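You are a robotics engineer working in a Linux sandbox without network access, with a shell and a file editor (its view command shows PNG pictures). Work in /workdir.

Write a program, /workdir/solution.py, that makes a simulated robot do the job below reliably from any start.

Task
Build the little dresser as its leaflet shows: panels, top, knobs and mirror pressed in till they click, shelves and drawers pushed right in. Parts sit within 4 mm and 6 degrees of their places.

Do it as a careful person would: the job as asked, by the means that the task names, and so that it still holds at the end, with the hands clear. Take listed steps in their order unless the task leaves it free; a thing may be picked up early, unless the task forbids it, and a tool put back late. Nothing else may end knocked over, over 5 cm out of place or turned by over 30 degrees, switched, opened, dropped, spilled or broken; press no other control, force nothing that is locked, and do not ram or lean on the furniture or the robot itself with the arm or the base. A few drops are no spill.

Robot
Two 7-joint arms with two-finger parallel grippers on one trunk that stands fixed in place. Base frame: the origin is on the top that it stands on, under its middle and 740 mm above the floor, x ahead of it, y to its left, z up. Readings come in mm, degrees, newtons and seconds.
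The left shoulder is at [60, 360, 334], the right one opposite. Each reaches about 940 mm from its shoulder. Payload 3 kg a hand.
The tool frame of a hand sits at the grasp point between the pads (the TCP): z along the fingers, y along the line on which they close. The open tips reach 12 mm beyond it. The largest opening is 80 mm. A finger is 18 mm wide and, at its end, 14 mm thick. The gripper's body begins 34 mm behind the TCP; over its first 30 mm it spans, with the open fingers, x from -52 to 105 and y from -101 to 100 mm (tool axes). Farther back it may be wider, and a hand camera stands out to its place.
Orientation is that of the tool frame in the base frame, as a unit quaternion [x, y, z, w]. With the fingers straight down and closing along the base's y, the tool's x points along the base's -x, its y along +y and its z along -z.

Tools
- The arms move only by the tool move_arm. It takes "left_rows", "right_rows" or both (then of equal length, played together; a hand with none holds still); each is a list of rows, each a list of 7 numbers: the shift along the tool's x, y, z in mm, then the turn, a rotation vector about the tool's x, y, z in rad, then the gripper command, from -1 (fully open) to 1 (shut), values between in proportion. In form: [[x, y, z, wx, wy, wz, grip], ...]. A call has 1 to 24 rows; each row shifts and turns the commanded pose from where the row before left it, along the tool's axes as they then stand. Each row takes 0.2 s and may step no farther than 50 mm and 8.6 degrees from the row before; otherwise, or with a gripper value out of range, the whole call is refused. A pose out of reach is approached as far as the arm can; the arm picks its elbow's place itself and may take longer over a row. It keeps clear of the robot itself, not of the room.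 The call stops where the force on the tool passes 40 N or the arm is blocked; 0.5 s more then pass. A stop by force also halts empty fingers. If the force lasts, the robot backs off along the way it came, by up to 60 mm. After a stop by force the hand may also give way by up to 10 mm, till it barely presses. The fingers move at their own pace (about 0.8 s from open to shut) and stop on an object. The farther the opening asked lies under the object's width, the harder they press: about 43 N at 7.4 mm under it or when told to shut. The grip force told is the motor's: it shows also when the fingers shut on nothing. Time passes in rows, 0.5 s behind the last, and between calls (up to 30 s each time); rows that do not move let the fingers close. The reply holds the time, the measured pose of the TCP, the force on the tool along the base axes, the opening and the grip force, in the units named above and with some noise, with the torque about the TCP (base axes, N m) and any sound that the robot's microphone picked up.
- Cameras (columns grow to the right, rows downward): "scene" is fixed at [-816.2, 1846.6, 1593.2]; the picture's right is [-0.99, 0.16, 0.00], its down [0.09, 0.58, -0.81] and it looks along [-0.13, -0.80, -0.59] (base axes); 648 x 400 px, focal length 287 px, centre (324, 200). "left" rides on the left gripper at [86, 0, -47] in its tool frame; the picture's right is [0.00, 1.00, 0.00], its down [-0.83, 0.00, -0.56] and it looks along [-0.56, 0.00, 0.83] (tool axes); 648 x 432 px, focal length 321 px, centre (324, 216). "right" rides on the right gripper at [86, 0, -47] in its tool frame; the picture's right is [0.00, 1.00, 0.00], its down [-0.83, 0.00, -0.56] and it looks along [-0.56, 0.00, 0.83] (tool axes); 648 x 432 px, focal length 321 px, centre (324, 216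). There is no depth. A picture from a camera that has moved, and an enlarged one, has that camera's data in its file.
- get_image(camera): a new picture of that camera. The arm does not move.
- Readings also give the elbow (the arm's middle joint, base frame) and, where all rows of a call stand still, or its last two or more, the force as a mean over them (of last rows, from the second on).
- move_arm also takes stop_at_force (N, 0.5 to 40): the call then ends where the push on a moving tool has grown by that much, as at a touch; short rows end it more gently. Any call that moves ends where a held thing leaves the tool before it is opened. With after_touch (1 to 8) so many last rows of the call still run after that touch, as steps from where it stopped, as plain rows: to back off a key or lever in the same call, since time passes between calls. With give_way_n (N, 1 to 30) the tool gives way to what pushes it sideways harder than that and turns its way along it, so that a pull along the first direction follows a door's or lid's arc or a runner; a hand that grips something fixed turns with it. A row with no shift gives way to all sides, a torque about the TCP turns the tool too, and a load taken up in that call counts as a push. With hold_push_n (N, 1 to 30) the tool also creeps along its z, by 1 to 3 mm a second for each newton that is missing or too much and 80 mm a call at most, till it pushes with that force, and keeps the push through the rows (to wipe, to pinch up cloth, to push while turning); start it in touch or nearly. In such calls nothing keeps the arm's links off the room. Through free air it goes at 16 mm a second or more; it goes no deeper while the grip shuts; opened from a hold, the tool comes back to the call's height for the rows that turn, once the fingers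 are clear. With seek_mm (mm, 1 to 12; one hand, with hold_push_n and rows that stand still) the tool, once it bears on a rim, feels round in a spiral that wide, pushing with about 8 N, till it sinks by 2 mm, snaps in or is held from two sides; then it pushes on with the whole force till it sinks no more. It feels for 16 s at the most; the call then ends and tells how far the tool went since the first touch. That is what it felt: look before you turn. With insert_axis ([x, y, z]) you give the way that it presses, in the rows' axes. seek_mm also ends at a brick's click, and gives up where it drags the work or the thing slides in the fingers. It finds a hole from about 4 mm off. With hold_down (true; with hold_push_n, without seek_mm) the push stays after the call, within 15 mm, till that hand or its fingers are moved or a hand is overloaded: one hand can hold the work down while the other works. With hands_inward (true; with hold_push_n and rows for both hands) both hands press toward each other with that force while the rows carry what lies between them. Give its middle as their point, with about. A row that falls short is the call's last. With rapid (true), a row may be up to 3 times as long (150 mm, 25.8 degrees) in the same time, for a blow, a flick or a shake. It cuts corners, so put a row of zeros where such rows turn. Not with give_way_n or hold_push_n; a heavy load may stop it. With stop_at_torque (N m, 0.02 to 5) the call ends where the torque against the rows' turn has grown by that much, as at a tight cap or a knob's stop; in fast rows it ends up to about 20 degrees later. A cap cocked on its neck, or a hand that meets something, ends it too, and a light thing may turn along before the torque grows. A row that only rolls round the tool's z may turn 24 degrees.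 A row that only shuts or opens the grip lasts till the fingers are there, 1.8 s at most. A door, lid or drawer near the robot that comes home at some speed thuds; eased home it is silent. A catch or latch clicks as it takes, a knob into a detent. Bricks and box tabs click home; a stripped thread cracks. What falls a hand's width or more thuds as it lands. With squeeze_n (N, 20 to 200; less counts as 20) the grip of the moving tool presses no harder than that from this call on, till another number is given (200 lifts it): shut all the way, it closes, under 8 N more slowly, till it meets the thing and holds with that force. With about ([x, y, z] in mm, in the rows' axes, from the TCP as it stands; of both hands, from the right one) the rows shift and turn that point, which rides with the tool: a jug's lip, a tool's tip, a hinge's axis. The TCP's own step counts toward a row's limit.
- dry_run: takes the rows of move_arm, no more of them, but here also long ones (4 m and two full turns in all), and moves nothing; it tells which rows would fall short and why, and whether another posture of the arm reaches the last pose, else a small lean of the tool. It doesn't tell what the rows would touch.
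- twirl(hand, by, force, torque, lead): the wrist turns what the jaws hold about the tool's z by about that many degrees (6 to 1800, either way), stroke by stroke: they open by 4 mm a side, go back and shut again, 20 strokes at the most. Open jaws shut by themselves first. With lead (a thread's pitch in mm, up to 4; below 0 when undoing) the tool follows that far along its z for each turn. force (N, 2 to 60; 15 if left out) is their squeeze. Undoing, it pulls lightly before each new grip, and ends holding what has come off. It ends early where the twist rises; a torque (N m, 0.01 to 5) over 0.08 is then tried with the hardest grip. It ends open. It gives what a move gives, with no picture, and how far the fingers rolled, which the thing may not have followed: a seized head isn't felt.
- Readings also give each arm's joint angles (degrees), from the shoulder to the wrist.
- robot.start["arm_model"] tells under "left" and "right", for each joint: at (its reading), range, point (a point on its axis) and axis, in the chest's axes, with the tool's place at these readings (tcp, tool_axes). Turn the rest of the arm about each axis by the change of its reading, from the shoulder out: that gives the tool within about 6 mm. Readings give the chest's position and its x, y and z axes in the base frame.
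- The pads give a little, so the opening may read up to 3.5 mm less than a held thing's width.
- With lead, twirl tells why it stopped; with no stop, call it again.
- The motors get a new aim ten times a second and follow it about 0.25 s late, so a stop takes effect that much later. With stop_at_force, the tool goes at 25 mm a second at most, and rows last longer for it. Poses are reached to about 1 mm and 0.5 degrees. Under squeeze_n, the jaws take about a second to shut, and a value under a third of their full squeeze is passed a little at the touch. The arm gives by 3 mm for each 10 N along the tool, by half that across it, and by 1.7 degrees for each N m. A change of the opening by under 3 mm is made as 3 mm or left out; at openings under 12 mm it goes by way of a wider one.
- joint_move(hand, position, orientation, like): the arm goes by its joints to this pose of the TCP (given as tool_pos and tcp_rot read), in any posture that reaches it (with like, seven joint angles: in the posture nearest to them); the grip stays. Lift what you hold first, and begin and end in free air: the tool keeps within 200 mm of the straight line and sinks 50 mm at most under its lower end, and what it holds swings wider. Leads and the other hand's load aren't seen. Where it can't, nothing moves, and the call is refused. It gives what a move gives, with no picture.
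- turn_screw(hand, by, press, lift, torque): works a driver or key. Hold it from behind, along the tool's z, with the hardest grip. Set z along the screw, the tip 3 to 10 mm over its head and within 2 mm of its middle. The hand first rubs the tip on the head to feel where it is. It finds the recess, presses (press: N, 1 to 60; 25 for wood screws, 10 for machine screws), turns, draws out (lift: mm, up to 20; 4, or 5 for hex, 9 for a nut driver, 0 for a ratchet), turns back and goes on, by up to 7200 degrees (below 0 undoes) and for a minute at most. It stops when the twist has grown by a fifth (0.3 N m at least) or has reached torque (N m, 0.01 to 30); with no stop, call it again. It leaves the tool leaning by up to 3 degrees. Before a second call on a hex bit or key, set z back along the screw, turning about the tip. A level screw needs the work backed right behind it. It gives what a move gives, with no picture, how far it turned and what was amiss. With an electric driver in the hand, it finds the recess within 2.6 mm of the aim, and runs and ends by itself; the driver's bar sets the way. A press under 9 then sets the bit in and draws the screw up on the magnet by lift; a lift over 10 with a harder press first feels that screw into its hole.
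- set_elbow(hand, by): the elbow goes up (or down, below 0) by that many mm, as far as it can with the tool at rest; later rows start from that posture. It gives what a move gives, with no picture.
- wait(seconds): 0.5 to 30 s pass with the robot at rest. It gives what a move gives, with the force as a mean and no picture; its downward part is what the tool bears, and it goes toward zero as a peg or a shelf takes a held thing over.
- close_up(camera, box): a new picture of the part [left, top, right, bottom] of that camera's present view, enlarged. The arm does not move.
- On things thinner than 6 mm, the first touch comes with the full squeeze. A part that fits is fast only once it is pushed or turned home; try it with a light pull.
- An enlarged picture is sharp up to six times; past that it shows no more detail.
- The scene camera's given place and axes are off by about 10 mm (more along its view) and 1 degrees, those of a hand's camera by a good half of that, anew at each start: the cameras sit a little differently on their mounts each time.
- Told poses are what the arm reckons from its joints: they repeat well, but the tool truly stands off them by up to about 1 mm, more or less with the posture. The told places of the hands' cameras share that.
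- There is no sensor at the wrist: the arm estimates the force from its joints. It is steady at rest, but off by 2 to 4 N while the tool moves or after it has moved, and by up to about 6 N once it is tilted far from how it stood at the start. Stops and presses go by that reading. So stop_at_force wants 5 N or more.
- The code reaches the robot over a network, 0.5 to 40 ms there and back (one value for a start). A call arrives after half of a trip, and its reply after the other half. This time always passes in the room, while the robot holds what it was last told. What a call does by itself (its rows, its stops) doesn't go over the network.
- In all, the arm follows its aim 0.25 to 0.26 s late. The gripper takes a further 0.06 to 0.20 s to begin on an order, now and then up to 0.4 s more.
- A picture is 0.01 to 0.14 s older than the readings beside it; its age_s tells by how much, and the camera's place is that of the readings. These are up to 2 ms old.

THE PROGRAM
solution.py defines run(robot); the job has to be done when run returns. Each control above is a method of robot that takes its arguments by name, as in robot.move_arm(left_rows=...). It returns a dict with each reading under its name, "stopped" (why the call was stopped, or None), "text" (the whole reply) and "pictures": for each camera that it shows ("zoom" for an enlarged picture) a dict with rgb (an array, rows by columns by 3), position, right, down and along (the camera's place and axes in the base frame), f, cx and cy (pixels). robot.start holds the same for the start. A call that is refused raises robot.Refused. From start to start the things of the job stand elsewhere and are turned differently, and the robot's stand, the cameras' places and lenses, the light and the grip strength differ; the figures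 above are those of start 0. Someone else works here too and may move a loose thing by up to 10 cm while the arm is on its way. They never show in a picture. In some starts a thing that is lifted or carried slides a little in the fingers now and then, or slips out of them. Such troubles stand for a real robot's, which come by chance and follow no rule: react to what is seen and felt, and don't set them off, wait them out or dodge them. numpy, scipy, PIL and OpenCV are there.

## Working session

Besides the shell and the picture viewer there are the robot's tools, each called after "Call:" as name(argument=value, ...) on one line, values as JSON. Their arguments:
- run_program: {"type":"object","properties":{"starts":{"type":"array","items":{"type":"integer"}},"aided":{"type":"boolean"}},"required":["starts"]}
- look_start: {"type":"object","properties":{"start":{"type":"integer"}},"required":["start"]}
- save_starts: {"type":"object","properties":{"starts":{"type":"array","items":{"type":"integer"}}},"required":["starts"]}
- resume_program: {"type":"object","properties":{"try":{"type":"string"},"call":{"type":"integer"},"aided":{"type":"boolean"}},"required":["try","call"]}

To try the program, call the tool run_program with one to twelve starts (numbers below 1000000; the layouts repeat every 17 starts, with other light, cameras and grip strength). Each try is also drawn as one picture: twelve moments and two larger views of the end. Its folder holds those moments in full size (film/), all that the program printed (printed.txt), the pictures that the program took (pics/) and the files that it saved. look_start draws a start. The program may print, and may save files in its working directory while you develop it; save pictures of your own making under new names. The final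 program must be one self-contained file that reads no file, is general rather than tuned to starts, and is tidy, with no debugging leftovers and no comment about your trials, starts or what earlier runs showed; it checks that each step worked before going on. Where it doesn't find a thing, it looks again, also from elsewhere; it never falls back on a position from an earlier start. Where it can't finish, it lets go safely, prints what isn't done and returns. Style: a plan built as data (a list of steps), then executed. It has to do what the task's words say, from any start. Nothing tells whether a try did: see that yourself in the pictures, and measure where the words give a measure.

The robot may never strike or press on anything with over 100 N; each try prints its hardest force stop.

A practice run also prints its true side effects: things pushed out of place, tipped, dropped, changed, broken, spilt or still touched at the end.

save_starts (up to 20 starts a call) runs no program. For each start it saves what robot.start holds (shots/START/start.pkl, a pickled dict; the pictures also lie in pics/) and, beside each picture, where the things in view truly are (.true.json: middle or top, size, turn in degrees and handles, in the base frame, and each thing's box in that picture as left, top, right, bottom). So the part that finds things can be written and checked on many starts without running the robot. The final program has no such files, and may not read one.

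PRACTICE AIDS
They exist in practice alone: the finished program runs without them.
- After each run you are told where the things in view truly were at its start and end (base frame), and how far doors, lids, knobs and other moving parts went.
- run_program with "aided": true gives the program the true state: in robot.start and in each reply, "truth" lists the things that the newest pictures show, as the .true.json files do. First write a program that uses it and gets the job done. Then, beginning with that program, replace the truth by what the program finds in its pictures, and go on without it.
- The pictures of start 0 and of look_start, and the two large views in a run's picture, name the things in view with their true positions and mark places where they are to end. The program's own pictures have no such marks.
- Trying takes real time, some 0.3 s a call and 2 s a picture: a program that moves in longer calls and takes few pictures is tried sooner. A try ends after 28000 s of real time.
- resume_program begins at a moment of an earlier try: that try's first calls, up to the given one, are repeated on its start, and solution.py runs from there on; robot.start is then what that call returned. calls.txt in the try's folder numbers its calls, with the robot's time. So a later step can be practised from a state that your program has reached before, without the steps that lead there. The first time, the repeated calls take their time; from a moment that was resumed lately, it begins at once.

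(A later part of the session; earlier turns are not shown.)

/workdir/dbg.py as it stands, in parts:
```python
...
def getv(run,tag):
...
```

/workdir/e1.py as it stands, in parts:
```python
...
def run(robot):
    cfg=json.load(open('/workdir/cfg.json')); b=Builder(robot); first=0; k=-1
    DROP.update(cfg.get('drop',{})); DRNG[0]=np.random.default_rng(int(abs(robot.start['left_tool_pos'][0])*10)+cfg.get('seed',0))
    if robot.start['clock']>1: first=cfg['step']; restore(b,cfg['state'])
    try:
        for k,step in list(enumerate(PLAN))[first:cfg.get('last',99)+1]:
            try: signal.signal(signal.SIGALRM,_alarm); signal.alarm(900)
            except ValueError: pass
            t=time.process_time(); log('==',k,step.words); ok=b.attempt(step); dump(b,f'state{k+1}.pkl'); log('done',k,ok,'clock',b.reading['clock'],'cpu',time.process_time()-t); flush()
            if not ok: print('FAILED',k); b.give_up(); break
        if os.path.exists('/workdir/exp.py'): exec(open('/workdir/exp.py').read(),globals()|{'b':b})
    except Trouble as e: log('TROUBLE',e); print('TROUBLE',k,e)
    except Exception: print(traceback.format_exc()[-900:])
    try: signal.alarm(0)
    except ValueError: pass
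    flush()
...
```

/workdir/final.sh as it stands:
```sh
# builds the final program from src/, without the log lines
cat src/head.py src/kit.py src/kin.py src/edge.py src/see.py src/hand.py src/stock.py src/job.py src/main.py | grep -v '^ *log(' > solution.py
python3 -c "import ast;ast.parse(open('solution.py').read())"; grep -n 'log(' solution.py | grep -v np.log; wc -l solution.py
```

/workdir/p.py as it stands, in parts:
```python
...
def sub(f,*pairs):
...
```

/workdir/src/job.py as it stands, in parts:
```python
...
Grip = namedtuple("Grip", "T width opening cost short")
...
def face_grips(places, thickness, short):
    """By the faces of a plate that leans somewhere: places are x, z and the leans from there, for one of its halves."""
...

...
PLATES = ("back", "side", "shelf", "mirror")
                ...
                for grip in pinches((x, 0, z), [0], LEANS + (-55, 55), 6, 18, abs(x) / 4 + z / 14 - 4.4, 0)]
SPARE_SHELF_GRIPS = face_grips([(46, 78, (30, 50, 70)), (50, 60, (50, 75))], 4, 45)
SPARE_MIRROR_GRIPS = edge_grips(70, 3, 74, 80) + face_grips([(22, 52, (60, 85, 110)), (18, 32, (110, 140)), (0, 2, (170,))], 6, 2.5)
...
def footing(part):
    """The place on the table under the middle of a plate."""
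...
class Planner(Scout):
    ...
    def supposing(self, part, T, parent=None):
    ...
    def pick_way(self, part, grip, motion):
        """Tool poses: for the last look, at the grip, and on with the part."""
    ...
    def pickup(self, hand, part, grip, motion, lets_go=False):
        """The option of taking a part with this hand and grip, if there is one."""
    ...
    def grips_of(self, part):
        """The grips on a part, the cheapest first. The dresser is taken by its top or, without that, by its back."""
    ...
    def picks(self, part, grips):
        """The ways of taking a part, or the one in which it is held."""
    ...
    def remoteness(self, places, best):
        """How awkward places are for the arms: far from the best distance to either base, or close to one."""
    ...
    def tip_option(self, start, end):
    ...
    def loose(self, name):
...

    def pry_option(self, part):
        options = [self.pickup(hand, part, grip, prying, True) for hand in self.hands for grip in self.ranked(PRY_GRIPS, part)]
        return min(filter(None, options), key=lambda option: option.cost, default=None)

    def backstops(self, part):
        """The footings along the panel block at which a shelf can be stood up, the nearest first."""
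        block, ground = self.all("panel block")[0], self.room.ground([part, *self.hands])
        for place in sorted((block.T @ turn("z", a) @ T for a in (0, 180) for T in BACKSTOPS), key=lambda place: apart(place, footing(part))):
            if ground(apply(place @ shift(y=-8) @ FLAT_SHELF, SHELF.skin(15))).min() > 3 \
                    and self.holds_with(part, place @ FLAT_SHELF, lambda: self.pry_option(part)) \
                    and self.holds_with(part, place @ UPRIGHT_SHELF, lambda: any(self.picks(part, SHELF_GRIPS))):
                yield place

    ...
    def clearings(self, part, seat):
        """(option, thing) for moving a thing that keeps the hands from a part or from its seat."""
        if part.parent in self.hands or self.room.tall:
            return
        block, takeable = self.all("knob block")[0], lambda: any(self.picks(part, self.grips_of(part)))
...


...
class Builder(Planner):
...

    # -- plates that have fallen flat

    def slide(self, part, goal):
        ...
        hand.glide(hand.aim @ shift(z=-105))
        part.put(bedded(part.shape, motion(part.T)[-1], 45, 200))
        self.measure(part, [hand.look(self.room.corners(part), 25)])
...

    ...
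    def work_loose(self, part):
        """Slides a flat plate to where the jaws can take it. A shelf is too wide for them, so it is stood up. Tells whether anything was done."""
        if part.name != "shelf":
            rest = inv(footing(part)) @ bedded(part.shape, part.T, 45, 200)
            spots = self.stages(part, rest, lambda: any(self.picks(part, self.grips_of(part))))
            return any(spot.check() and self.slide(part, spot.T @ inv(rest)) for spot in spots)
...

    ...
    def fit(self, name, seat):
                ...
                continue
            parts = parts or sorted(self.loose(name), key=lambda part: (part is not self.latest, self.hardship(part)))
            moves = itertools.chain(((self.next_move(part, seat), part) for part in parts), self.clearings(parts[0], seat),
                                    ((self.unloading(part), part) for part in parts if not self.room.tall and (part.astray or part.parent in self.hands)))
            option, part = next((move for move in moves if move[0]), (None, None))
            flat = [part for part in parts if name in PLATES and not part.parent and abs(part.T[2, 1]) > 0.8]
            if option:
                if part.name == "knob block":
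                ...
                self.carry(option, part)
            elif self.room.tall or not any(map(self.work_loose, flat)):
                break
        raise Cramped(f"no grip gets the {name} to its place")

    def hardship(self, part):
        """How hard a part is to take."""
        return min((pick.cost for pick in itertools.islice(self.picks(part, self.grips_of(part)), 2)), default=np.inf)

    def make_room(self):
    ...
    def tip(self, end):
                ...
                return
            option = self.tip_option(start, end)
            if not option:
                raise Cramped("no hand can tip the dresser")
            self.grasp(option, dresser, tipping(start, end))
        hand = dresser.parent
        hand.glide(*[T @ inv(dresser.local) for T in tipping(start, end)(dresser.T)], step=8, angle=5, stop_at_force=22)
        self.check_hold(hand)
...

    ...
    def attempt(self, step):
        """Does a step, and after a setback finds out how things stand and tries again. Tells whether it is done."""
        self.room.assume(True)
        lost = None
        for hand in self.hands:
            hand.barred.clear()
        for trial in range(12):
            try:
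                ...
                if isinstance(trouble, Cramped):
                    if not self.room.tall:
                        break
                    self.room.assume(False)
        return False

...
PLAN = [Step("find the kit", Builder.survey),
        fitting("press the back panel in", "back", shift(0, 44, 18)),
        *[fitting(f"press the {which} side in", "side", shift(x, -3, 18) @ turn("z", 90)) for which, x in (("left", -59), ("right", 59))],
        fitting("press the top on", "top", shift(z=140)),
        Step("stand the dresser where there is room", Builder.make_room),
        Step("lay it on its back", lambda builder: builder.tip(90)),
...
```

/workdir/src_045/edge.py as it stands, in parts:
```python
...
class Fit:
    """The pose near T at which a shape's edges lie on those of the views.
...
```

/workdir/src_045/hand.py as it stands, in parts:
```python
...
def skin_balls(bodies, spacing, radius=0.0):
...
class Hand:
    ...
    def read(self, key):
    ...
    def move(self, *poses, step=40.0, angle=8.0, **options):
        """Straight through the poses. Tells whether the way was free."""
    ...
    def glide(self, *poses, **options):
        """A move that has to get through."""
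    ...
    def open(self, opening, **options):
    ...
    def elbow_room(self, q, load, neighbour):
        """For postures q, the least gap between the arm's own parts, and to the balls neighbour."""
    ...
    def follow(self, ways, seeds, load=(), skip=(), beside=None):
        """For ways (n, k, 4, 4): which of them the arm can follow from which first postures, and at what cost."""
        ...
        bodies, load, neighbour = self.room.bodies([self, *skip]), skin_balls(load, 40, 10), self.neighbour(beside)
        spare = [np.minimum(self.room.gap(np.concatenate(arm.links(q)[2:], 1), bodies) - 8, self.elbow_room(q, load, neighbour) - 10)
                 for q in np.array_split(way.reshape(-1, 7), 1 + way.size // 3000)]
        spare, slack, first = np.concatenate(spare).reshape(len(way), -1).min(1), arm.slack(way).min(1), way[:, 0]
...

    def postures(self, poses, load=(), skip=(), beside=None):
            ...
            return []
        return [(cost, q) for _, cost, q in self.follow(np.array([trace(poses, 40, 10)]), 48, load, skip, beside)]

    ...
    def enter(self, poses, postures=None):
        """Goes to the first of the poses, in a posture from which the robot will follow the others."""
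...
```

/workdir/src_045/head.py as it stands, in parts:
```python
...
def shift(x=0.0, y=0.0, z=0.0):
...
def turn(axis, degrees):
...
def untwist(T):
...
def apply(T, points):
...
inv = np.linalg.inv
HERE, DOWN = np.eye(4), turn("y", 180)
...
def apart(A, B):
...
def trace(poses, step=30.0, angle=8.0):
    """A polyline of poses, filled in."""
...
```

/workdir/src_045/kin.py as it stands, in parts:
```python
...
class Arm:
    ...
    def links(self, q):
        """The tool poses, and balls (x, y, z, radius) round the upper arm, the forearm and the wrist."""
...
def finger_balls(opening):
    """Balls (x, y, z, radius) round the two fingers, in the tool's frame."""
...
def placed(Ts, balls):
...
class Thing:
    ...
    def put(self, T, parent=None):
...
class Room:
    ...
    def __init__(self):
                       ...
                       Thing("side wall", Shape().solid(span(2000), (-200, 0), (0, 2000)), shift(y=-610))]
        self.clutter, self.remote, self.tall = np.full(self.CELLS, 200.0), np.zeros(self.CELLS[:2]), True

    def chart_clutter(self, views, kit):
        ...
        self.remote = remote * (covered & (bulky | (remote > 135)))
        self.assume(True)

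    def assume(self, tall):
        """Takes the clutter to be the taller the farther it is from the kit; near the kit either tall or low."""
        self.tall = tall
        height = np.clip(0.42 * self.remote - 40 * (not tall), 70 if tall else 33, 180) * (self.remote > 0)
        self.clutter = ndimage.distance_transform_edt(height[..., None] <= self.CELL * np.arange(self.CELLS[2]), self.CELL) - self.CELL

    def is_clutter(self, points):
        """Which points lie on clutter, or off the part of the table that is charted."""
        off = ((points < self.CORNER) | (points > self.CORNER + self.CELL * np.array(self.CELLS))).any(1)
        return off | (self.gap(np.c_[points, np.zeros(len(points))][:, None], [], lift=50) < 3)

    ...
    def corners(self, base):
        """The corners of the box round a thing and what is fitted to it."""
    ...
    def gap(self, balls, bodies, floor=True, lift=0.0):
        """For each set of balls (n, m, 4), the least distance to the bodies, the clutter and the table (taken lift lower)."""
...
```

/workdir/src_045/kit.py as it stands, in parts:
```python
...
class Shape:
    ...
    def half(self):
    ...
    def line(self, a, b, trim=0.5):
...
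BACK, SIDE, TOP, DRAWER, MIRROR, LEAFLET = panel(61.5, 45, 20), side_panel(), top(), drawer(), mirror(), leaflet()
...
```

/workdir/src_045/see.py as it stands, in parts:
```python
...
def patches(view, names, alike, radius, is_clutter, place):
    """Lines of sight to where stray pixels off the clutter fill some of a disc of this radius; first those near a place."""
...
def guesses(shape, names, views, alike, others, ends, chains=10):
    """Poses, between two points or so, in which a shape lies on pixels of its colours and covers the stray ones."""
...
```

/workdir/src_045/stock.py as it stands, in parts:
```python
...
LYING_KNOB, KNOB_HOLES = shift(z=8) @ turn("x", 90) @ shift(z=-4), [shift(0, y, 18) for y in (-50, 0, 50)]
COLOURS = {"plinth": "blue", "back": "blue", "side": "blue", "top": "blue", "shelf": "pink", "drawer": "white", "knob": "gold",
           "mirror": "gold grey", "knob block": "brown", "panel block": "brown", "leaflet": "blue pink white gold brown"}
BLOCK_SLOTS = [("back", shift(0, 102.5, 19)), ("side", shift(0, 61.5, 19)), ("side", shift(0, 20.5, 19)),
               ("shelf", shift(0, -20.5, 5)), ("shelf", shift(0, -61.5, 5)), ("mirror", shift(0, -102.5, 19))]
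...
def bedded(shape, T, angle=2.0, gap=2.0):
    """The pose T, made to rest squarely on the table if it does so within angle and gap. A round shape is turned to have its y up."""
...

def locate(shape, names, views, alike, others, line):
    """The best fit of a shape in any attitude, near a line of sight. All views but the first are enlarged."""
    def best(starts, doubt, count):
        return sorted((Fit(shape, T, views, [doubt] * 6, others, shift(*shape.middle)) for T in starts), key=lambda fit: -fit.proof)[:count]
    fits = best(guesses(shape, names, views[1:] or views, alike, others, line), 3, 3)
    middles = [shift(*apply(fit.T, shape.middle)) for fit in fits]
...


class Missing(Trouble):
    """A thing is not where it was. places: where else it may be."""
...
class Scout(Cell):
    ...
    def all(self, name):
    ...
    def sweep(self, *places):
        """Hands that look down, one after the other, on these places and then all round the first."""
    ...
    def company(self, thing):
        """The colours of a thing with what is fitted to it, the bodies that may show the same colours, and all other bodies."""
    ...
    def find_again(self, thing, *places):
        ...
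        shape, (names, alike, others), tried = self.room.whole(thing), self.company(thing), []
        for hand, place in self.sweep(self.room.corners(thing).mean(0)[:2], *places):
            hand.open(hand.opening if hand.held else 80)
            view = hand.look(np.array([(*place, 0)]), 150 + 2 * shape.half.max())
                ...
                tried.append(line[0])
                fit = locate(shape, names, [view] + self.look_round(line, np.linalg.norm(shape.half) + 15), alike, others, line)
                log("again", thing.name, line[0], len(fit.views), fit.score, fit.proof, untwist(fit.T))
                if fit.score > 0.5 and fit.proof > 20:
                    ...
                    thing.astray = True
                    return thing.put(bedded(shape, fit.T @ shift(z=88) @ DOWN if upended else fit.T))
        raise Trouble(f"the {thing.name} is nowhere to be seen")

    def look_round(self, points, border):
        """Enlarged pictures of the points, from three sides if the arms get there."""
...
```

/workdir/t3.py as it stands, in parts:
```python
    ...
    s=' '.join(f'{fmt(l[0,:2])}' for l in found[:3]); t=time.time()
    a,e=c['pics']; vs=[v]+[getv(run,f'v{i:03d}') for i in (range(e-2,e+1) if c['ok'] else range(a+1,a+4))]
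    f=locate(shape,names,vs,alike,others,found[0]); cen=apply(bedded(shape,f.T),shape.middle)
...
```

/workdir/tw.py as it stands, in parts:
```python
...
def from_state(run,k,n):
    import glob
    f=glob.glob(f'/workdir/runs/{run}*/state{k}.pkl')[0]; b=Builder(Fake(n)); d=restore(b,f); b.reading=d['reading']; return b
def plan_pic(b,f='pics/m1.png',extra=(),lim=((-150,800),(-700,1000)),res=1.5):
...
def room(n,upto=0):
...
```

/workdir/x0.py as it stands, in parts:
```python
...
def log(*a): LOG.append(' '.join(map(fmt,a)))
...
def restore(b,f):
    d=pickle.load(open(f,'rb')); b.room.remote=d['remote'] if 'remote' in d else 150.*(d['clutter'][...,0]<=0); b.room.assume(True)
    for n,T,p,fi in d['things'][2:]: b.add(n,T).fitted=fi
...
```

```bash
cd /workdir && python3 - <<'E'
from p import *
# escalation
sub('src/kin.py','np.zeros(self.CELLS[:2]), True\n','np.zeros(self.CELLS[:2]), 0\n','self.clutter, self.remote, self.tall =','self.clutter, self.remote, self.need =',
'        self.assume(True)\n','        self.assume(0)\n',
'''    def assume(self, tall):
        """Takes the clutter to be the taller the farther it is from the kit; near the kit either tall or low."""
        self.tall = tall
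        height = np.clip(0.42 * self.remote - 40 * (not tall), 70 if tall else 33, 180) * (self.remote > 0)
''','''    def assume(self, need):
        """Takes the clutter to be the taller the farther it is from the kit. need: how often there has been no room; then it is taken lower."""
        self.need = need
        height = np.clip(0.42 * self.remote - 40 * (need > 0), 33 if need else 70, 180) * (self.remote > 0)
''',
'''        off = ((points < self.CORNER) | (points > self.CORNER + self.CELL * np.array(self.CELLS))).any(1)''',
'''        off = ((points < self.CORNER) | (points > self.CORNER + self.CELL * np.array(self.CELLS) - (35, 0, 0))).any(1)''',
'or off the part of the table that is charted','by the wall, or off the part of the table that is charted')
sub('src/hand.py','''        spare = [np.minimum(self.room.gap(np.concatenate(arm.links(q)[2:], 1), bodies) - 8, self.elbow_room(q, load, neighbour) - 10)
''','''        margin = 10 if self.room.need < 2 else 3
        spare = [np.minimum(self.room.gap(np.concatenate(arm.links(q)[2:], 1), bodies) - 8, self.elbow_room(q, load, neighbour) - margin)
''','''        return [(cost, q) for _, cost, q in self.follow(np.array([trace(poses, 40, 10)]), 48, load, skip, beside)]''',
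'''        return [(cost, q) for _, cost, q in self.follow(np.array([trace(poses, 40, 10)]), 48 if self.room.need < 2 else 160, load, skip, beside)]''')
sub('src/job.py','if part.parent in self.hands or self.room.tall:','if part.parent in self.hands or not self.room.need:',
'if not self.room.tall and (part.astray','if self.room.need and (part.astray',
'        self.room.assume(True)\n','        self.room.assume(0)\n','for trial in range(12):','for trial in range(18):',
'''                    if not self.room.tall:
                        break
                    self.room.assume(False)
''','''                    if self.room.need > 2:
                        break
                    self.room.assume(self.room.need + 1)
''',
'''            flat = [part for part in parts if name in PLATES and not part.parent and abs(part.T[2, 1]) > 0.8]
''','''            strays = [part for part in parts if part.astray and not part.parent]
''',
'''            elif self.room.tall or not any(map(self.work_loose, flat)):
                break
''','''            elif not (self.room.need and any(map(self.work_loose, strays)) or self.room.need > 1 and any(map(self.shove, strays))):
                break
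''',
'''        if part.name != "shelf":
            rest = inv(footing(part)) @ bedded(part.shape, part.T, 45, 200)
''','''        if part.name not in PLATES or abs(part.T[2, 1]) < 0.98 or part.T[2, 3] > 12:
            return False
        if part.name != "shelf":
            rest = inv(footing(part)) @ part.T
''',
'part.put(bedded(part.shape, motion(part.T)[-1], 45, 200))','part.put(motion(part.T)[-1])',
'''            option = self.tip_option(start, end)
            if not option:
''','''            option = self.tip_option(start, end)
            if not option and start < 10 and self.room.need > 1:
                self.make_room()
                option = self.tip_option(start, end)
            if not option:
''',
'''    def pry_option(self, part):''','''    def shoving(self, part):
        """An option and its motion for pushing a part out of a tight place with the closed fingertips, to where there is most room."""
        middle, skin = apply(part.T, part.shape.middle), skin_balls([(part.shape, part.T)], 15)
        ground, bodies = self.room.ground([part, *self.hands]), self.room.bodies([part])
        ways = [75 * (footing(part) @ turn("z", a))[:3, 0] for a in range(0, 360, 30)]
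        for way in sorted(ways, key=lambda way: self.remoteness((middle + way)[None, :2], 480)[0] - ground(skin[:, :3] + way).clip(None, 25).mean() / 4):
            spare = self.room.gap(placed([shift(*k * way) for k in np.linspace(0, 1, 9)], skin), bodies, lift=50)
            if spare.min() < min(3, spare[0] - 2):
                continue
            motion, heading = lambda T: [shift(*way) @ T], turn("z", np.degrees(np.arctan2(way[1], way[0])))
            for rise, lean, closing in itertools.product((-1, 15, -12), (0, -20), (0, 180, 90, 270)):
                tip = shift(*middle[:2], max(middle[2] + rise, 1 - lean / 5)) @ heading
                tools = [tip @ shift(-back) @ turn("y", lean) @ shift(z=12) @ DOWN @ turn("z", closing) for back in range(0, 110, 3)]
                gaps = self.room.gap(placed(tools, finger_balls(0)), [(part.shape, part.T)], False)
                if gaps.min() < 0 and gaps[-1] > 5:
                    grip = Grip(inv(part.T) @ tools[np.flatnonzero(gaps <= 5)[-1] + 1], 0, 0, 0, None)
                    option = next(filter(None, (self.pickup(hand, part, grip, motion, True) for hand in self.hands)), None)
                    if option:
                        return option, motion

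    def pry_option(self, part):''',
'''    # -- plates that have fallen flat
''','''    # -- parts that the jaws cannot take as they lie

    def shove(self, part):
        """Pushes a part aside, to be looked for anew. Returns only if there is no way to do that."""
        option, motion = self.shoving(part) or (None, None)
        if not option:
            return False
        hand, way = option.hand, self.pick_way(part, option.grip, motion)
        log("shove", part.name, untwist(way[1]), (way[2] - way[1])[:3, 3])
        hand.open(0)
        hand.enter(way, option.postures)
        if hand.move(way[1] @ shift(z=-30)) and hand.move(way[1], step=5, stop_at_force=10):
            hand.move(way[2], step=5, stop_at_force=10)
            part.put(motion(part.T)[-1])
        hand.glide(hand.aim @ shift(z=-105))
        raise Missing(part)
''',
'SPARE_SHELF_GRIPS = face_grips([(46, 78, (30, 50, 70)), (50, 60, (50, 75))], 4, 45)','SPARE_SHELF_GRIPS = face_grips([(46, 78, (30, 50, 70)), (50, 60, (50, 75))], 4, 45) + face_grips([(46, 70, (90,)), (46, 44, (60, 90))], 4, None)',
'''            parts = parts or sorted(self.loose(name)''','''            for part in self.loose(name):
                if name == "shelf" and part.astray and not part.parent:
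                    part.put(min((part.T, part.T @ UPENDED_SHELF), key=lambda T: self.hardship(part, T)))
            parts = parts or sorted(self.loose(name)''',
'self.hardship(part)))','self.hardship(part, part.T)))',
'''    def hardship(self, part):
        """How hard a part is to take."""
        return min((pick.cost for pick in itertools.islice(self.picks(part, self.grips_of(part)), 2)), default=np.inf)
''','''    def hardship(self, part, T):
        """How hard a part is to take in the pose T."""
        with self.supposing(part, T, part.parent):
            return min((pick.cost for pick in itertools.islice(self.picks(part, self.grips_of(part)), 2)), default=np.inf)
''')
sub('src/stock.py','fit.T @ shift(z=88) @ DOWN if upended','fit.T @ UPENDED_SHELF if upended',
'COLOURS = {','UPENDED_SHELF = shift(z=88) @ DOWN\nCOLOURS = {',
'''def locate(shape, names, views, alike, others, line):
    """The best fit of a shape in any attitude, near a line of sight. All views but the first are enlarged."""''',
'''def locate(shape, names, views, alike, others, line, hints):
    """The best fit of a shape in any attitude, near a line of sight or as one of hints has it. All views but the first are enlarged."""''',
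'fits = best(guesses(shape, names, views[1:] or views, alike, others, line), 3, 3)','fits = best(guesses(shape, names, views[1:] or views, alike, others, line) + hints, 3, 3)',
'''                fit = locate(shape, names, [view] + self.look_round(line, np.linalg.norm(shape.half) + 15), alike, others, line)
''','''                hints = [T for T in slots if apart(T, shift(*line[0])) < 100]
                fit = locate(shape, names, [view] + self.look_round(line, np.linalg.norm(shape.half) + 15), alike, others, line, hints)
''','''        for hand, place in self.sweep(self.room.corners(thing).mean(0)[:2], *places):
            hand.open(''','''        slots = [self.all("panel block")[0].T @ T for name, T in BLOCK_SLOTS if name == thing.name]
        for hand, place in self.sweep(self.room.corners(thing).mean(0)[:2], *places):
            hand.open(''')
sub('x0.py','b.room.assume(True)','b.room.assume(0)')
sub('e1.py',"for k,step in list(enumerate(PLAN))[first:cfg.get('last',99)+1]:","for k,step in [(k,PLAN[k]) for k in cfg.get('steps',range(len(PLAN))) if first<=k<=cfg.get('last',99)]:")
E
grep -n "tall\b" src/*.py | grep -v '"""'; cat > t11.py <<'E'
exec(open('off.py').read())
for run,n,k,sets in (('053_start1',1,17,((165,166,167,168),(183,184,185,186))),('053_start11',11,17,((152,154,155,156),(159,160,161,162)))):
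  for s in sets:
    b=from_state(run,k,n); part=b.all('mirror')[0]; vs=[getv(run,f'v{i:03d}') for i in s]
    for t,(m,T) in zip(b.room.things[2:],vs[0].model): t.put(T)
    names,alike,others=b.company(part); slot=b.all('panel block')[0].T@BLOCK_SLOTS[-1][1]
    found=patches(vs[0],names,alike,part.shape.half.max(),b.room.is_clutter,slot[:2,3]); print([l[0,:2].round() for l in found[:3]])
    f=Fit(MIRROR,slot,vs,[3]*6,others,shift(*MIRROR.middle)); print('hint',round(f.score,2),round(f.proof),untwist(inv(slot)@f.T).round(1),[round(Fit(MIRROR,f.T,[v],[.1]*6,others).score,2) for v in vs])
    if found: f=locate(MIRROR,names,vs,alike,others,found[0],[slot]); print('loc',round(f.score,2),round(f.proof),untwist(inv(slot)@f.T).round(1))
E
python3 t11.py; python3 ov.py 3 0.66 053_1:166:raw 053_1:167:raw 053_1:168:raw
```

```text
[array([261., 254.]), array([253., 526.]), array([152., 525.])]
hint 0.03 -156 [-1.8 -0.2  0.4  0.1 -0.3 -0.5] [np.float64(0.03), np.float64(0.02), np.float64(0.04), np.float64(0.01)]
loc 0.32 -36 [-226.2  -22.4   17.5  -30.5   89.    42.3]
[array([536., 158.]), array([230., 584.])]
hint 0.68 95 [-2.1  0.2  0.2 -0.1  0.4 -0.6] [np.float64(0.62), np.float64(0.64), np.float64(0.74), np.float64(0.77)]
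loc 0.69 96 [-2.1  0.2  0.1 -0.1  0.4 -0.5]
[array([759., 193.]), array([260., 557.])]
hint 0.71 88 [ 0.6  0.  -0.9 -0.1  0.1  0.2] [np.float64(0.77), np.float64(0.61), np.float64(0.78), np.float64(0.7)]
loc 0.71 88 [   0.6    0.    -0.9   -0.    -0.2 -179.8]
[array([533., 184.]), array([256., 571.])]
hint 0.74 105 [ 0.5  0.  -1.2 -0.   0.1  0.3] [np.float64(0.7), np.float64(0.68), np.float64(0.79), np.float64(0.77)]
loc 0.74 105 [ 0.5  0.1 -1.2 -0.   0.1  0.3]
```

View /workdir/pics/m1.png

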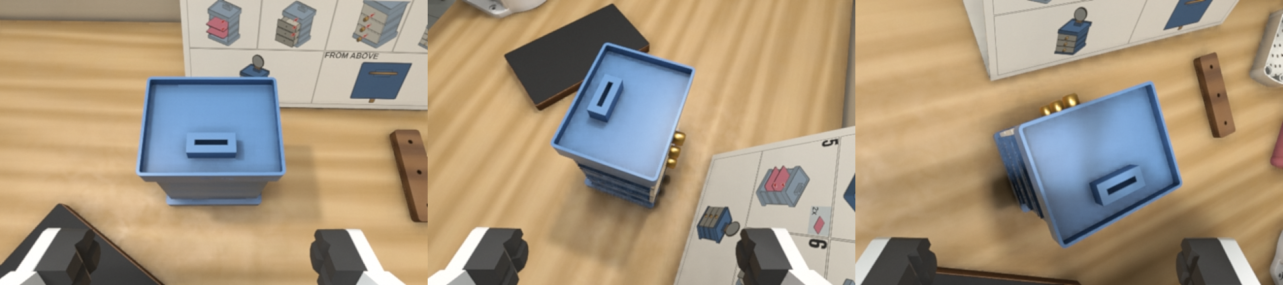

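```bash
cd /workdir && sed -i 's/- (35, 0, 0))).any(1)/- (55, 0, 0))).any(1)/' src/kin.py && grep -n "glob" dbg.py tw.py | cut -c1-160; sed -i "s#runs/{run}\*/#runs/{run}/#" tw.py dbg.py; echo '{"steps":[0,1,2,3,4,5,6,7,8,16,17],"seed":1,"drop":{"shelf":2,"mirror":2}}' > cfg.json && sh mk.sh
```

```text
dbg.py:60:    import glob
dbg.py:61:    d=pickle.load(open(glob.glob(f'/workdir/runs/{run}*/{tag}.pkl')[0],'rb')); v=View.__new__(View); v.__dict__.update(d)
tw.py:39:    import glob
tw.py:40:    f=glob.glob(f'/workdir/runs/{run}*/state{k}.pkl')[0]; b=Builder(Fake(n)); d=restore(b,f); b.reading=d['reading']; return b
```

Call:
run_program(starts=[3,5,7,9,13,15])

```text
start 3: the program ran to its end; ended at 2343 s after 1741 calls; force stops 0; side effects: none; picture: runs/054_start3/film.png
truly, at the start (base frame, mm): dresser plinth middle [233.0, 89.0, 9.0], turned -98.0 degrees; slide-in shelf middle [446.0, 232.0, 49.0], turned -4.0 degrees; slide-in shelf middle [443.0, 191.0, 49.0], turned -4.0 degrees; little drawer middle [200.0, -77.0, 19.0], turned -175.0 degrees; little drawer middle [442.0, -46.0, 19.0], turned 166.0 degrees; little drawer middle [210.0, -226.0, 19.0], turned -152.0 degrees; back panel middle [455.0, 355.0, 80.0], turned -4.0 degrees; side panel middle [452.0, 314.0, 80.0], turned -94.0 degrees; side panel middle [449.0, 273.0, 80.0], turned -94.0 degrees; dresser top middle [278.0, 278.0, 14.0], turned -78.0 degrees; round mirror middle [440.0, 150.0, 57.0], turned -4.0 degrees; dresser leaflet middle [641.0, -52.0, 133.0], turned -89.0 degrees; knob block middle [430.0, -230.0, 9.0], turned -90.0 degrees; panel block middle [447.0, 252.0, 10.0], turned -94.0 degrees; dish divider middle [265.0, 495.0, 35.0], turned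 -180.0 degrees; dish divider middle [265.0, 535.0, 35.0], turned -180.0 degrees
truly, at the end (base frame, mm): dresser plinth middle [337.0, 61.0, 9.0], turned 76.0 degrees; slide-in shelf middle [340.0, 61.0, 100.0], turned 76.0 degrees; slide-in shelf middle [340.0, 61.0, 58.0], turned 76.0 degrees; little drawer middle [200.0, -77.0, 19.0], turned -175.0 degrees; little drawer middle [442.0, -46.0, 19.0], turned 166.0 degrees; little drawer middle [210.0, -226.0, 19.0], turned -152.0 degrees; back panel middle [295.0, 72.0, 79.0], turned 76.0 degrees; side panel middle [355.0, 117.0, 79.0], turned 76.0 degrees; side panel middle [325.0, 3.0, 79.0], turned -104.0 degrees; dresser top middle [337.0, 61.0, 154.0], turned 76.0 degrees; round mirror middle [303.0, 29.0, 199.0], turned -101.0 degrees; carousel leaflet middle [459.0, 750.0, 133.0], turned -90.0 degrees; dish divider middle [265.0, 615.0, 35.0], turned -180.0 degrees; dish divider middle [265.0, 575.0, 35.0], turned -180.0 degrees; dish divider middle [265.0, 535.0, 35.0], turned -180.0 degrees; grooved column middle [155.0, 645.0, 45.0], turned -90.0 degrees
stand the dresser where there is room: there is no room to lay the dresser down
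slide shelf 1 in: the right arm was stopped on its way
slide shelf 1 in: the shelf is not where it was
press the mirror in: the left hand did not get where it should
press the mirror in: the mirror is not where it was
press the mirror in: the mirror is not where it was
press the mirror in: the mirror is nowhere to be seen
press the mirror in: the mirror is nowhere to be seen
press the mirror in: the mirror is nowhere to be seen
press the mirror in: the mirror is nowhere to be seen
_look(s,*a,**k); NPIC[0]+=1; v.model=[(t.name,t.T) for t in s.room.things[2:]]; keep(v,f'v{NPIC[0]:03d}'); log('  pic',NPIC[0]); return v
  File "solution.py", line 809, in look
    picture = self.robot.close_up(camera=self.name, box=np.r_[corner, corner + extent].astype(int).tolist())["pictures"]["zoom"]
              ~~~~~~~~~~~~~~~~~~~^^^^^^^^^^^^^^^^^^^^^^^^^^^^^^^^^^^^^^^^^^^^^^^^^^^^^^^^^^^^^^^^^^^^^^^^^^^
           ~~~~~~~~~~~~^^
    nap()
    ~~~^^
       ~~~~~~~~~~~~~^^^^^^^^^^^^^^^^^^^^
  File "solution.py", line 2323, in _alarm
    def _alarm(*a): raise RuntimeError('too slow')
                    ^^^^^^^^^^^^^^^^^^^^^^^^^^^^^^
RuntimeError: too slow

start 5: the program ran to its end; ended at 636 s after 492 calls; force stops 0; side effects: none; picture: runs/054_start5/film.png
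truly, at the start (base frame, mm): dresser plinth middle [319.0, 146.0, 9.0], turned -29.0 degrees; slide-in shelf middle [460.0, 395.0, 49.0], turned 29.0 degrees; slide-in shelf middle [480.0, 359.0, 49.0], turned 29.0 degrees; little drawer middle [423.0, 1.0, 19.0], turned -176.0 degrees; little drawer middle [256.0, -136.0, 19.0], turned -179.0 degrees; back panel middle [401.0, 503.0, 80.0], turned 29.0 degrees; side panel middle [421.0, 467.0, 80.0], turned -61.0 degrees; side panel middle [440.0, 431.0, 80.0], turned -61.0 degrees; dresser top middle [233.0, 455.0, 14.0], turned 167.0 degrees; drawer knob middle [480.0, -130.0, 20.0], turned -90.0 degrees; round mirror middle [499.0, 323.0, 57.0], turned 29.0 degrees; dresser leaflet middle [622.0, 15.0, 133.0], turned -88.0 degrees; panel block middle [450.0, 413.0, 10.0], turned -61.0 degrees; dish divider middle [265.0, 595.0, 35.0], turned -180.0 degrees; dish divider middle [265.0, 635.0, 35.0], turned -180.0 degrees; knob block middle [430.0, -130.0, 9.0], turned -90.0 degrees
truly, at the end (base frame, mm): dresser plinth middle [404.0, 139.0, 54.0], turned 89.0 degrees; slide-in shelf middle [355.0, 139.0, 57.0], turned -91.0 degrees; slide-in shelf middle [386.0, 316.0, 14.0], turned 61.0 degrees; little drawer middle [262.0, -20.0, 19.0], turned 178.0 degrees; little drawer middle [423.0, 1.0, 19.0], turned -176.0 degrees; little drawer middle [256.0, -136.0, 19.0], turned -179.0 degrees; back panel middle [335.0, 140.0, 10.0], turned 89.0 degrees; side panel middle [335.0, 199.0, 57.0], turned -91.0 degrees; side panel middle [334.0, 81.0, 57.0], turned -91.0 degrees; dresser top middle [259.0, 141.0, 54.0], turned 89.0 degrees; drawer knob middle [379.0, -187.0, 8.0], turned 53.0 degrees; drawer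 knob middle [422.0, -98.0, 8.0], turned 4.0 degrees; drawer knob middle [480.0, -130.0, 20.0], turned -90.0 degrees; round mirror middle [499.0, 323.0, 57.0], turned 29.0 degrees
slide shelf 1 in: the right arm was stopped on its way
slide shelf 1 in: the shelf is not where it was
slide shelf 1 in: the right arm was stopped on its way
slide shelf 1 in: the shelf is not where it was
slide shelf 2 in: no grip gets the shelf to its place
slide shelf 2 in: no grip gets the shelf to its place
slide shelf 2 in: no grip gets the shelf to its place
slide shelf 2 in: no grip gets the shelf to its place
FAILED 8

start 7: the program ran to its end; ended at 646 s after 496 calls; force stops 0; side effects: none; picture: runs/054_start7/film.png
truly, at the start (base frame, mm): dresser plinth middle [238.0, 113.0, 9.0], turned 44.0 degrees; slide-in shelf middle [441.0, 237.0, 49.0], turned -3.0 degrees; slide-in shelf middle [439.0, 196.0, 49.0], turned -3.0 degrees; little drawer middle [200.0, -88.0, 19.0], turned 155.0 degrees; little drawer middle [420.0, -116.0, 19.0], turned -178.0 degrees; little drawer middle [228.0, -253.0, 19.0], turned 167.0 degrees; back panel middle [447.0, 360.0, 80.0], turned -3.0 degrees; side panel middle [445.0, 319.0, 80.0], turned -93.0 degrees; side panel middle [443.0, 278.0, 80.0], turned -93.0 degrees; dresser top middle [233.0, 328.0, 14.0], turned -71.0 degrees; drawer knob middle [446.0, -243.0, 20.0], turned -92.0 degrees; drawer knob middle [477.0, -292.0, 8.0], turned -1.0 degrees; round mirror middle [438.0, 155.0, 57.0], turned -3.0 degrees; dresser leaflet middle [646.0, -77.0, 133.0], turned -91.0 degrees; dish divider middle [265.0, 495.0, 35.0], turned -180.0 degrees; carousel leaflet middle [459.0, 750.0, 133.0], turned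 -90.0 degrees
truly, at the end (base frame, mm): dresser plinth middle [423.0, 27.0, 54.0], turned 76.0 degrees; slide-in shelf middle [443.0, 282.0, 21.0], turned -3.0 degrees; slide-in shelf middle [375.0, 39.0, 57.0], turned 76.0 degrees; little drawer middle [200.0, -88.0, 19.0], turned 155.0 degrees; little drawer middle [420.0, -116.0, 19.0], turned -178.0 degrees; little drawer middle [228.0, -253.0, 19.0], turned 167.0 degrees; back panel middle [356.0, 45.0, 10.0], turned -104.0 degrees; side panel middle [370.0, 102.0, 57.0], turned -104.0 degrees; side panel middle [341.0, -13.0, 57.0], turned 76.0 degrees; dresser top middle [282.0, 63.0, 54.0], turned 76.0 degrees; round mirror middle [438.0, 155.0, 57.0], turned -3.0 degrees
press the top on: the right arm does not get there
press the top on: the top is not between the fingers
press the top on: the right arm does not get there
press the top on: the top is not where it was
slide shelf 1 in: the right arm was stopped on its way
slide shelf 1 in: the shelf is not where it was
slide shelf 1 in: the right arm was stopped on its way
slide shelf 1 in: the shelf is not where it was
slide shelf 2 in: no grip gets the shelf to its place
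slide shelf 2 in: no grip gets the shelf to its place
slide shelf 2 in: no grip gets the shelf to its place
slide shelf 2 in: no grip gets the shelf to its place
FAILED 8

start 9: the program ran to its end; ended at 453 s after 370 calls; force stops 0; side effects: none; picture: runs/054_start9/film.png
truly, at the start (base frame, mm): dresser plinth middle [247.0, 50.0, 9.0], turned -59.0 degrees; slide-in shelf middle [490.0, 270.0, 49.0], turned 6.0 degrees; slide-in shelf middle [494.0, 229.0, 49.0], turned 6.0 degrees; little drawer middle [263.0, -113.0, 19.0], turned 166.0 degrees; little drawer middle [415.0, -60.0, 19.0], turned 176.0 degrees; little drawer middle [238.0, -267.0, 19.0], turned 175.0 degrees; back panel middle [478.0, 393.0, 80.0], turned 6.0 degrees; side panel middle [482.0, 352.0, 80.0], turned -84.0 degrees; side panel middle [486.0, 311.0, 80.0], turned -84.0 degrees; dresser top middle [305.0, 320.0, 14.0], turned -27.0 degrees; drawer knob middle [444.0, -208.0, 8.0], turned 135.0 degrees; drawer knob middle [481.0, -201.0, 8.0], turned 120.0 degrees; round mirror middle [498.0, 189.0, 57.0], turned 6.0 degrees; dresser leaflet middle [627.0, -95.0, 133.0], turned -88.0 degrees; knob block middle [427.0, -244.0, 9.0], turned -88.0 degrees; panel block middle [488.0, 291.0, 10.0], turned -84.0 degrees
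truly, at the end (base frame, mm): dresser plinth middle [485.0, 81.0, 54.0], turned 90.0 degrees; slide-in shelf middle [414.0, 75.0, 15.0], turned 1.0 degrees; slide-in shelf middle [494.0, 229.0, 49.0], turned 6.0 degrees; little drawer middle [263.0, -113.0, 19.0], turned 166.0 degrees; little drawer middle [415.0, -60.0, 19.0], turned 176.0 degrees; little drawer middle [238.0, -267.0, 19.0], turned 175.0 degrees; back panel middle [416.0, 81.0, 10.0], turned 90.0 degrees; side panel middle [416.0, 140.0, 57.0], turned 90.0 degrees; side panel middle [416.0, 22.0, 57.0], turned -90.0 degrees; dresser top middle [340.0, 82.0, 54.0], turned 90.0 degrees; drawer knob middle [390.0, -308.0, 8.0], turned -2.0 degrees; drawer knob middle [444.0, -208.0, 8.0], turned 135.0 degrees; drawer knob middle [481.0, -201.0, 8.0], turned 120.0 degrees; round mirror middle [498.0, 189.0, 57.0], turned 6.0 degrees
slide shelf 1 in: the right arm was stopped on its way
slide shelf 1 in: the shelf is not where it was
slide shelf 1 in: no grip gets the shelf to its place
slide shelf 1 in: no grip gets the shelf to its place
slide shelf 1 in: no grip gets the shelf to its place
slide shelf 1 in: no grip gets the shelf to its place
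FAILED 7

start 13: the program ran to its end; ended at 2537 s after 1854 calls; force stops 0; side effects: none; picture: runs/054_start13/film.png
truly, at the start (base frame, mm): dresser plinth middle [427.0, 76.0, 9.0], turned -165.0 degrees; slide-in shelf middle [403.0, 280.0, 49.0], turned -14.0 degrees; slide-in shelf middle [394.0, 240.0, 49.0], turned -14.0 degrees; little drawer middle [421.0, -67.0, 19.0], turned 173.0 degrees; little drawer middle [181.0, -214.0, 19.0], turned -179.0 degrees; back panel middle [432.0, 399.0, 80.0], turned -14.0 degrees; side panel middle [423.0, 359.0, 80.0], turned -104.0 degrees; side panel middle [413.0, 319.0, 80.0], turned -104.0 degrees; dresser top middle [164.0, 99.0, 14.0], turned 44.0 degrees; drawer knob middle [513.0, -268.0, 8.0], turned -162.0 degrees; round mirror middle [384.0, 200.0, 57.0], turned -14.0 degrees; dresser leaflet middle [644.0, -65.0, 133.0], turned -90.0 degrees; knob block middle [423.0, -221.0, 9.0], turned -88.0 degrees; panel block middle [408.0, 299.0, 10.0], turned -104.0 degrees; dish divider middle [265.0, 495.0, 35.0], turned -180.0 degrees; dish divider middle [265.0, 535.0, 35.0], turned -180.0 degrees
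truly, at the end (base frame, mm): dresser plinth middle [300.0, 98.0, 9.0], turned 165.0 degrees; slide-in shelf middle [300.0, 101.0, 58.0], turned 165.0 degrees; slide-in shelf middle [301.0, 102.0, 100.0], turned -15.0 degrees; little drawer middle [250.0, -77.0, 19.0], turned 153.0 degrees; little drawer middle [421.0, -67.0, 19.0], turned 173.0 degrees; little drawer middle [181.0, -214.0, 19.0], turned -179.0 degrees; back panel middle [288.0, 56.0, 79.0], turned -15.0 degrees; side panel middle [243.0, 116.0, 79.0], turned 165.0 degrees; side panel middle [357.0, 86.0, 79.0], turned -15.0 degrees; dresser top middle [300.0, 98.0, 154.0], turned 165.0 degrees; drawer knob middle [410.0, -189.0, 8.0], turned -166.0 degrees; round mirror middle [294.0, 75.0, 207.0], turned -15.0 degrees; panel block middle [406.0, 300.0, 10.0], turned -104.0 degrees; dish divider middle [265.0, 495.0, 35.0], turned -180.0 degrees; dish divider middle [265.0, 535.0, 35.0], turned -180.0 degrees; brush cup middle [155.0, 507.0, 23.0], turned -90.0 degrees
press the right side in: the side has slid in the fingers
slide shelf 1 in: the right arm was stopped on its way
slide shelf 1 in: the shelf is not where it was
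slide shelf 1 in: the shelf is not where it was
slide shelf 1 in: the right arm was stopped on its way
slide shelf 1 in: the shelf is not where it was
slide shelf 2 in: no grip gets the shelf to its place
slide shelf 2 in: the shelf is not where it was
press the mirror in: no grip gets the mirror to its place
press the mirror in: the right hand did not get where it should
press the mirror in: the mirror is not where it was
press the mirror in: the mirror is not where it was
press the mirror in: the mirror is nowhere to be seen
press the mirror in: the mirror is nowhere to be seen
press the mirror in: the mirror is nowhere to be seen
e 549, in refine
    seen, pixels, normals, J = outline(self.shape, self.T, view, self.others, self.pivot)
                               ~~~~~~~^^^^^^^^^^^^^^^^^^^^^^^^^^^^^^^^^^^^^^^^^^^^^^^^^^^
  File "solution.py", line 497, in outline
    seen = seen[~hidden(eye, world[seen], [(shape, T @ facing), *others, *view.blinds])]
                 ~~~~~~^^^^^^^^^^^^^^^^^^^^^^^^^^^^^^^^^^^^^^^^^^^^^^^^^^^^^^^^^^^^^^^^
  File "solution.py", line 439, in hidden
    d = (apply(inv(T), points) - e)[:, None] + 1e-9
               ~~~^^^
    ainv = _umath_linalg.inv(a, signature=signature)
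  File "solution.py", line 2323, in _alarm
    def _alarm(*a): raise RuntimeError('too slow')
                    ^^^^^^^^^^^^^^^^^^^^^^^^^^^^^^
RuntimeError: too slow

start 15: the program ran to its end; ended at 772 s after 593 calls; force stops 0; side effects: none; picture: runs/054_start15/film.png
truly, at the start (base frame, mm): dresser plinth middle [283.0, 78.0, 9.0], turned -69.0 degrees; slide-in shelf middle [555.0, 281.0, 49.0], turned 16.0 degrees; slide-in shelf middle [566.0, 241.0, 49.0], turned 16.0 degrees; little drawer middle [190.0, -70.0, 19.0], turned -176.0 degrees; little drawer middle [383.0, -80.0, 19.0], turned -171.0 degrees; little drawer middle [240.0, -213.0, 19.0], turned -173.0 degrees; back panel middle [522.0, 399.0, 80.0], turned 16.0 degrees; side panel middle [533.0, 359.0, 80.0], turned -74.0 degrees; side panel middle [544.0, 320.0, 80.0], turned -74.0 degrees; dresser top middle [336.0, 258.0, 14.0], turned 11.0 degrees; drawer knob middle [457.0, -286.0, 8.0], turned 29.0 degrees; round mirror middle [577.0, 202.0, 57.0], turned 16.0 degrees; dresser leaflet middle [624.0, -64.0, 133.0], turned -89.0 degrees; knob block middle [420.0, -227.0, 9.0], turned -94.0 degrees; panel block middle [550.0, 300.0, 10.0], turned -74.0 degrees; white corner tray middle [469.0, -440.0, 15.0], turned -90.0 degrees
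truly, at the end (base frame, mm): dresser plinth middle [380.0, 101.0, 9.0], turned 0.0 degrees; slide-in shelf middle [380.0, 98.0, 58.0], turned 0.0 degrees; slide-in shelf middle [380.0, 98.0, 100.0], turned 0.0 degrees; little drawer middle [190.0, -70.0, 19.0], turned -176.0 degrees; little drawer middle [383.0, -80.0, 19.0], turned -171.0 degrees; little drawer middle [240.0, -213.0, 19.0], turned -173.0 degrees; back panel middle [380.0, 145.0, 79.0], turned 0.0 degrees; side panel middle [439.0, 98.0, 79.0], turned 0.0 degrees; side panel middle [321.0, 98.0, 79.0], turned -180.0 degrees; dresser top middle [380.0, 101.0, 154.0], turned 0.0 degrees; round mirror middle [608.0, 149.0, 6.0], turned 82.0 degrees
slide shelf 1 in: the left hand did not get where it should
slide shelf 1 in: the shelf is not where it was
slide shelf 1 in: the right hand did not get where it should
slide shelf 1 in: the shelf is not where it was
press the mirror in: no grip gets the mirror to its place
press the mirror in: the left hand did not get where it should
press the mirror in: the mirror is not where it was
press the mirror in: no grip gets the mirror to its place
press the mirror in: no grip gets the mirror to its place
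press the mirror in: no grip gets the mirror to its place
FAILED 17
```

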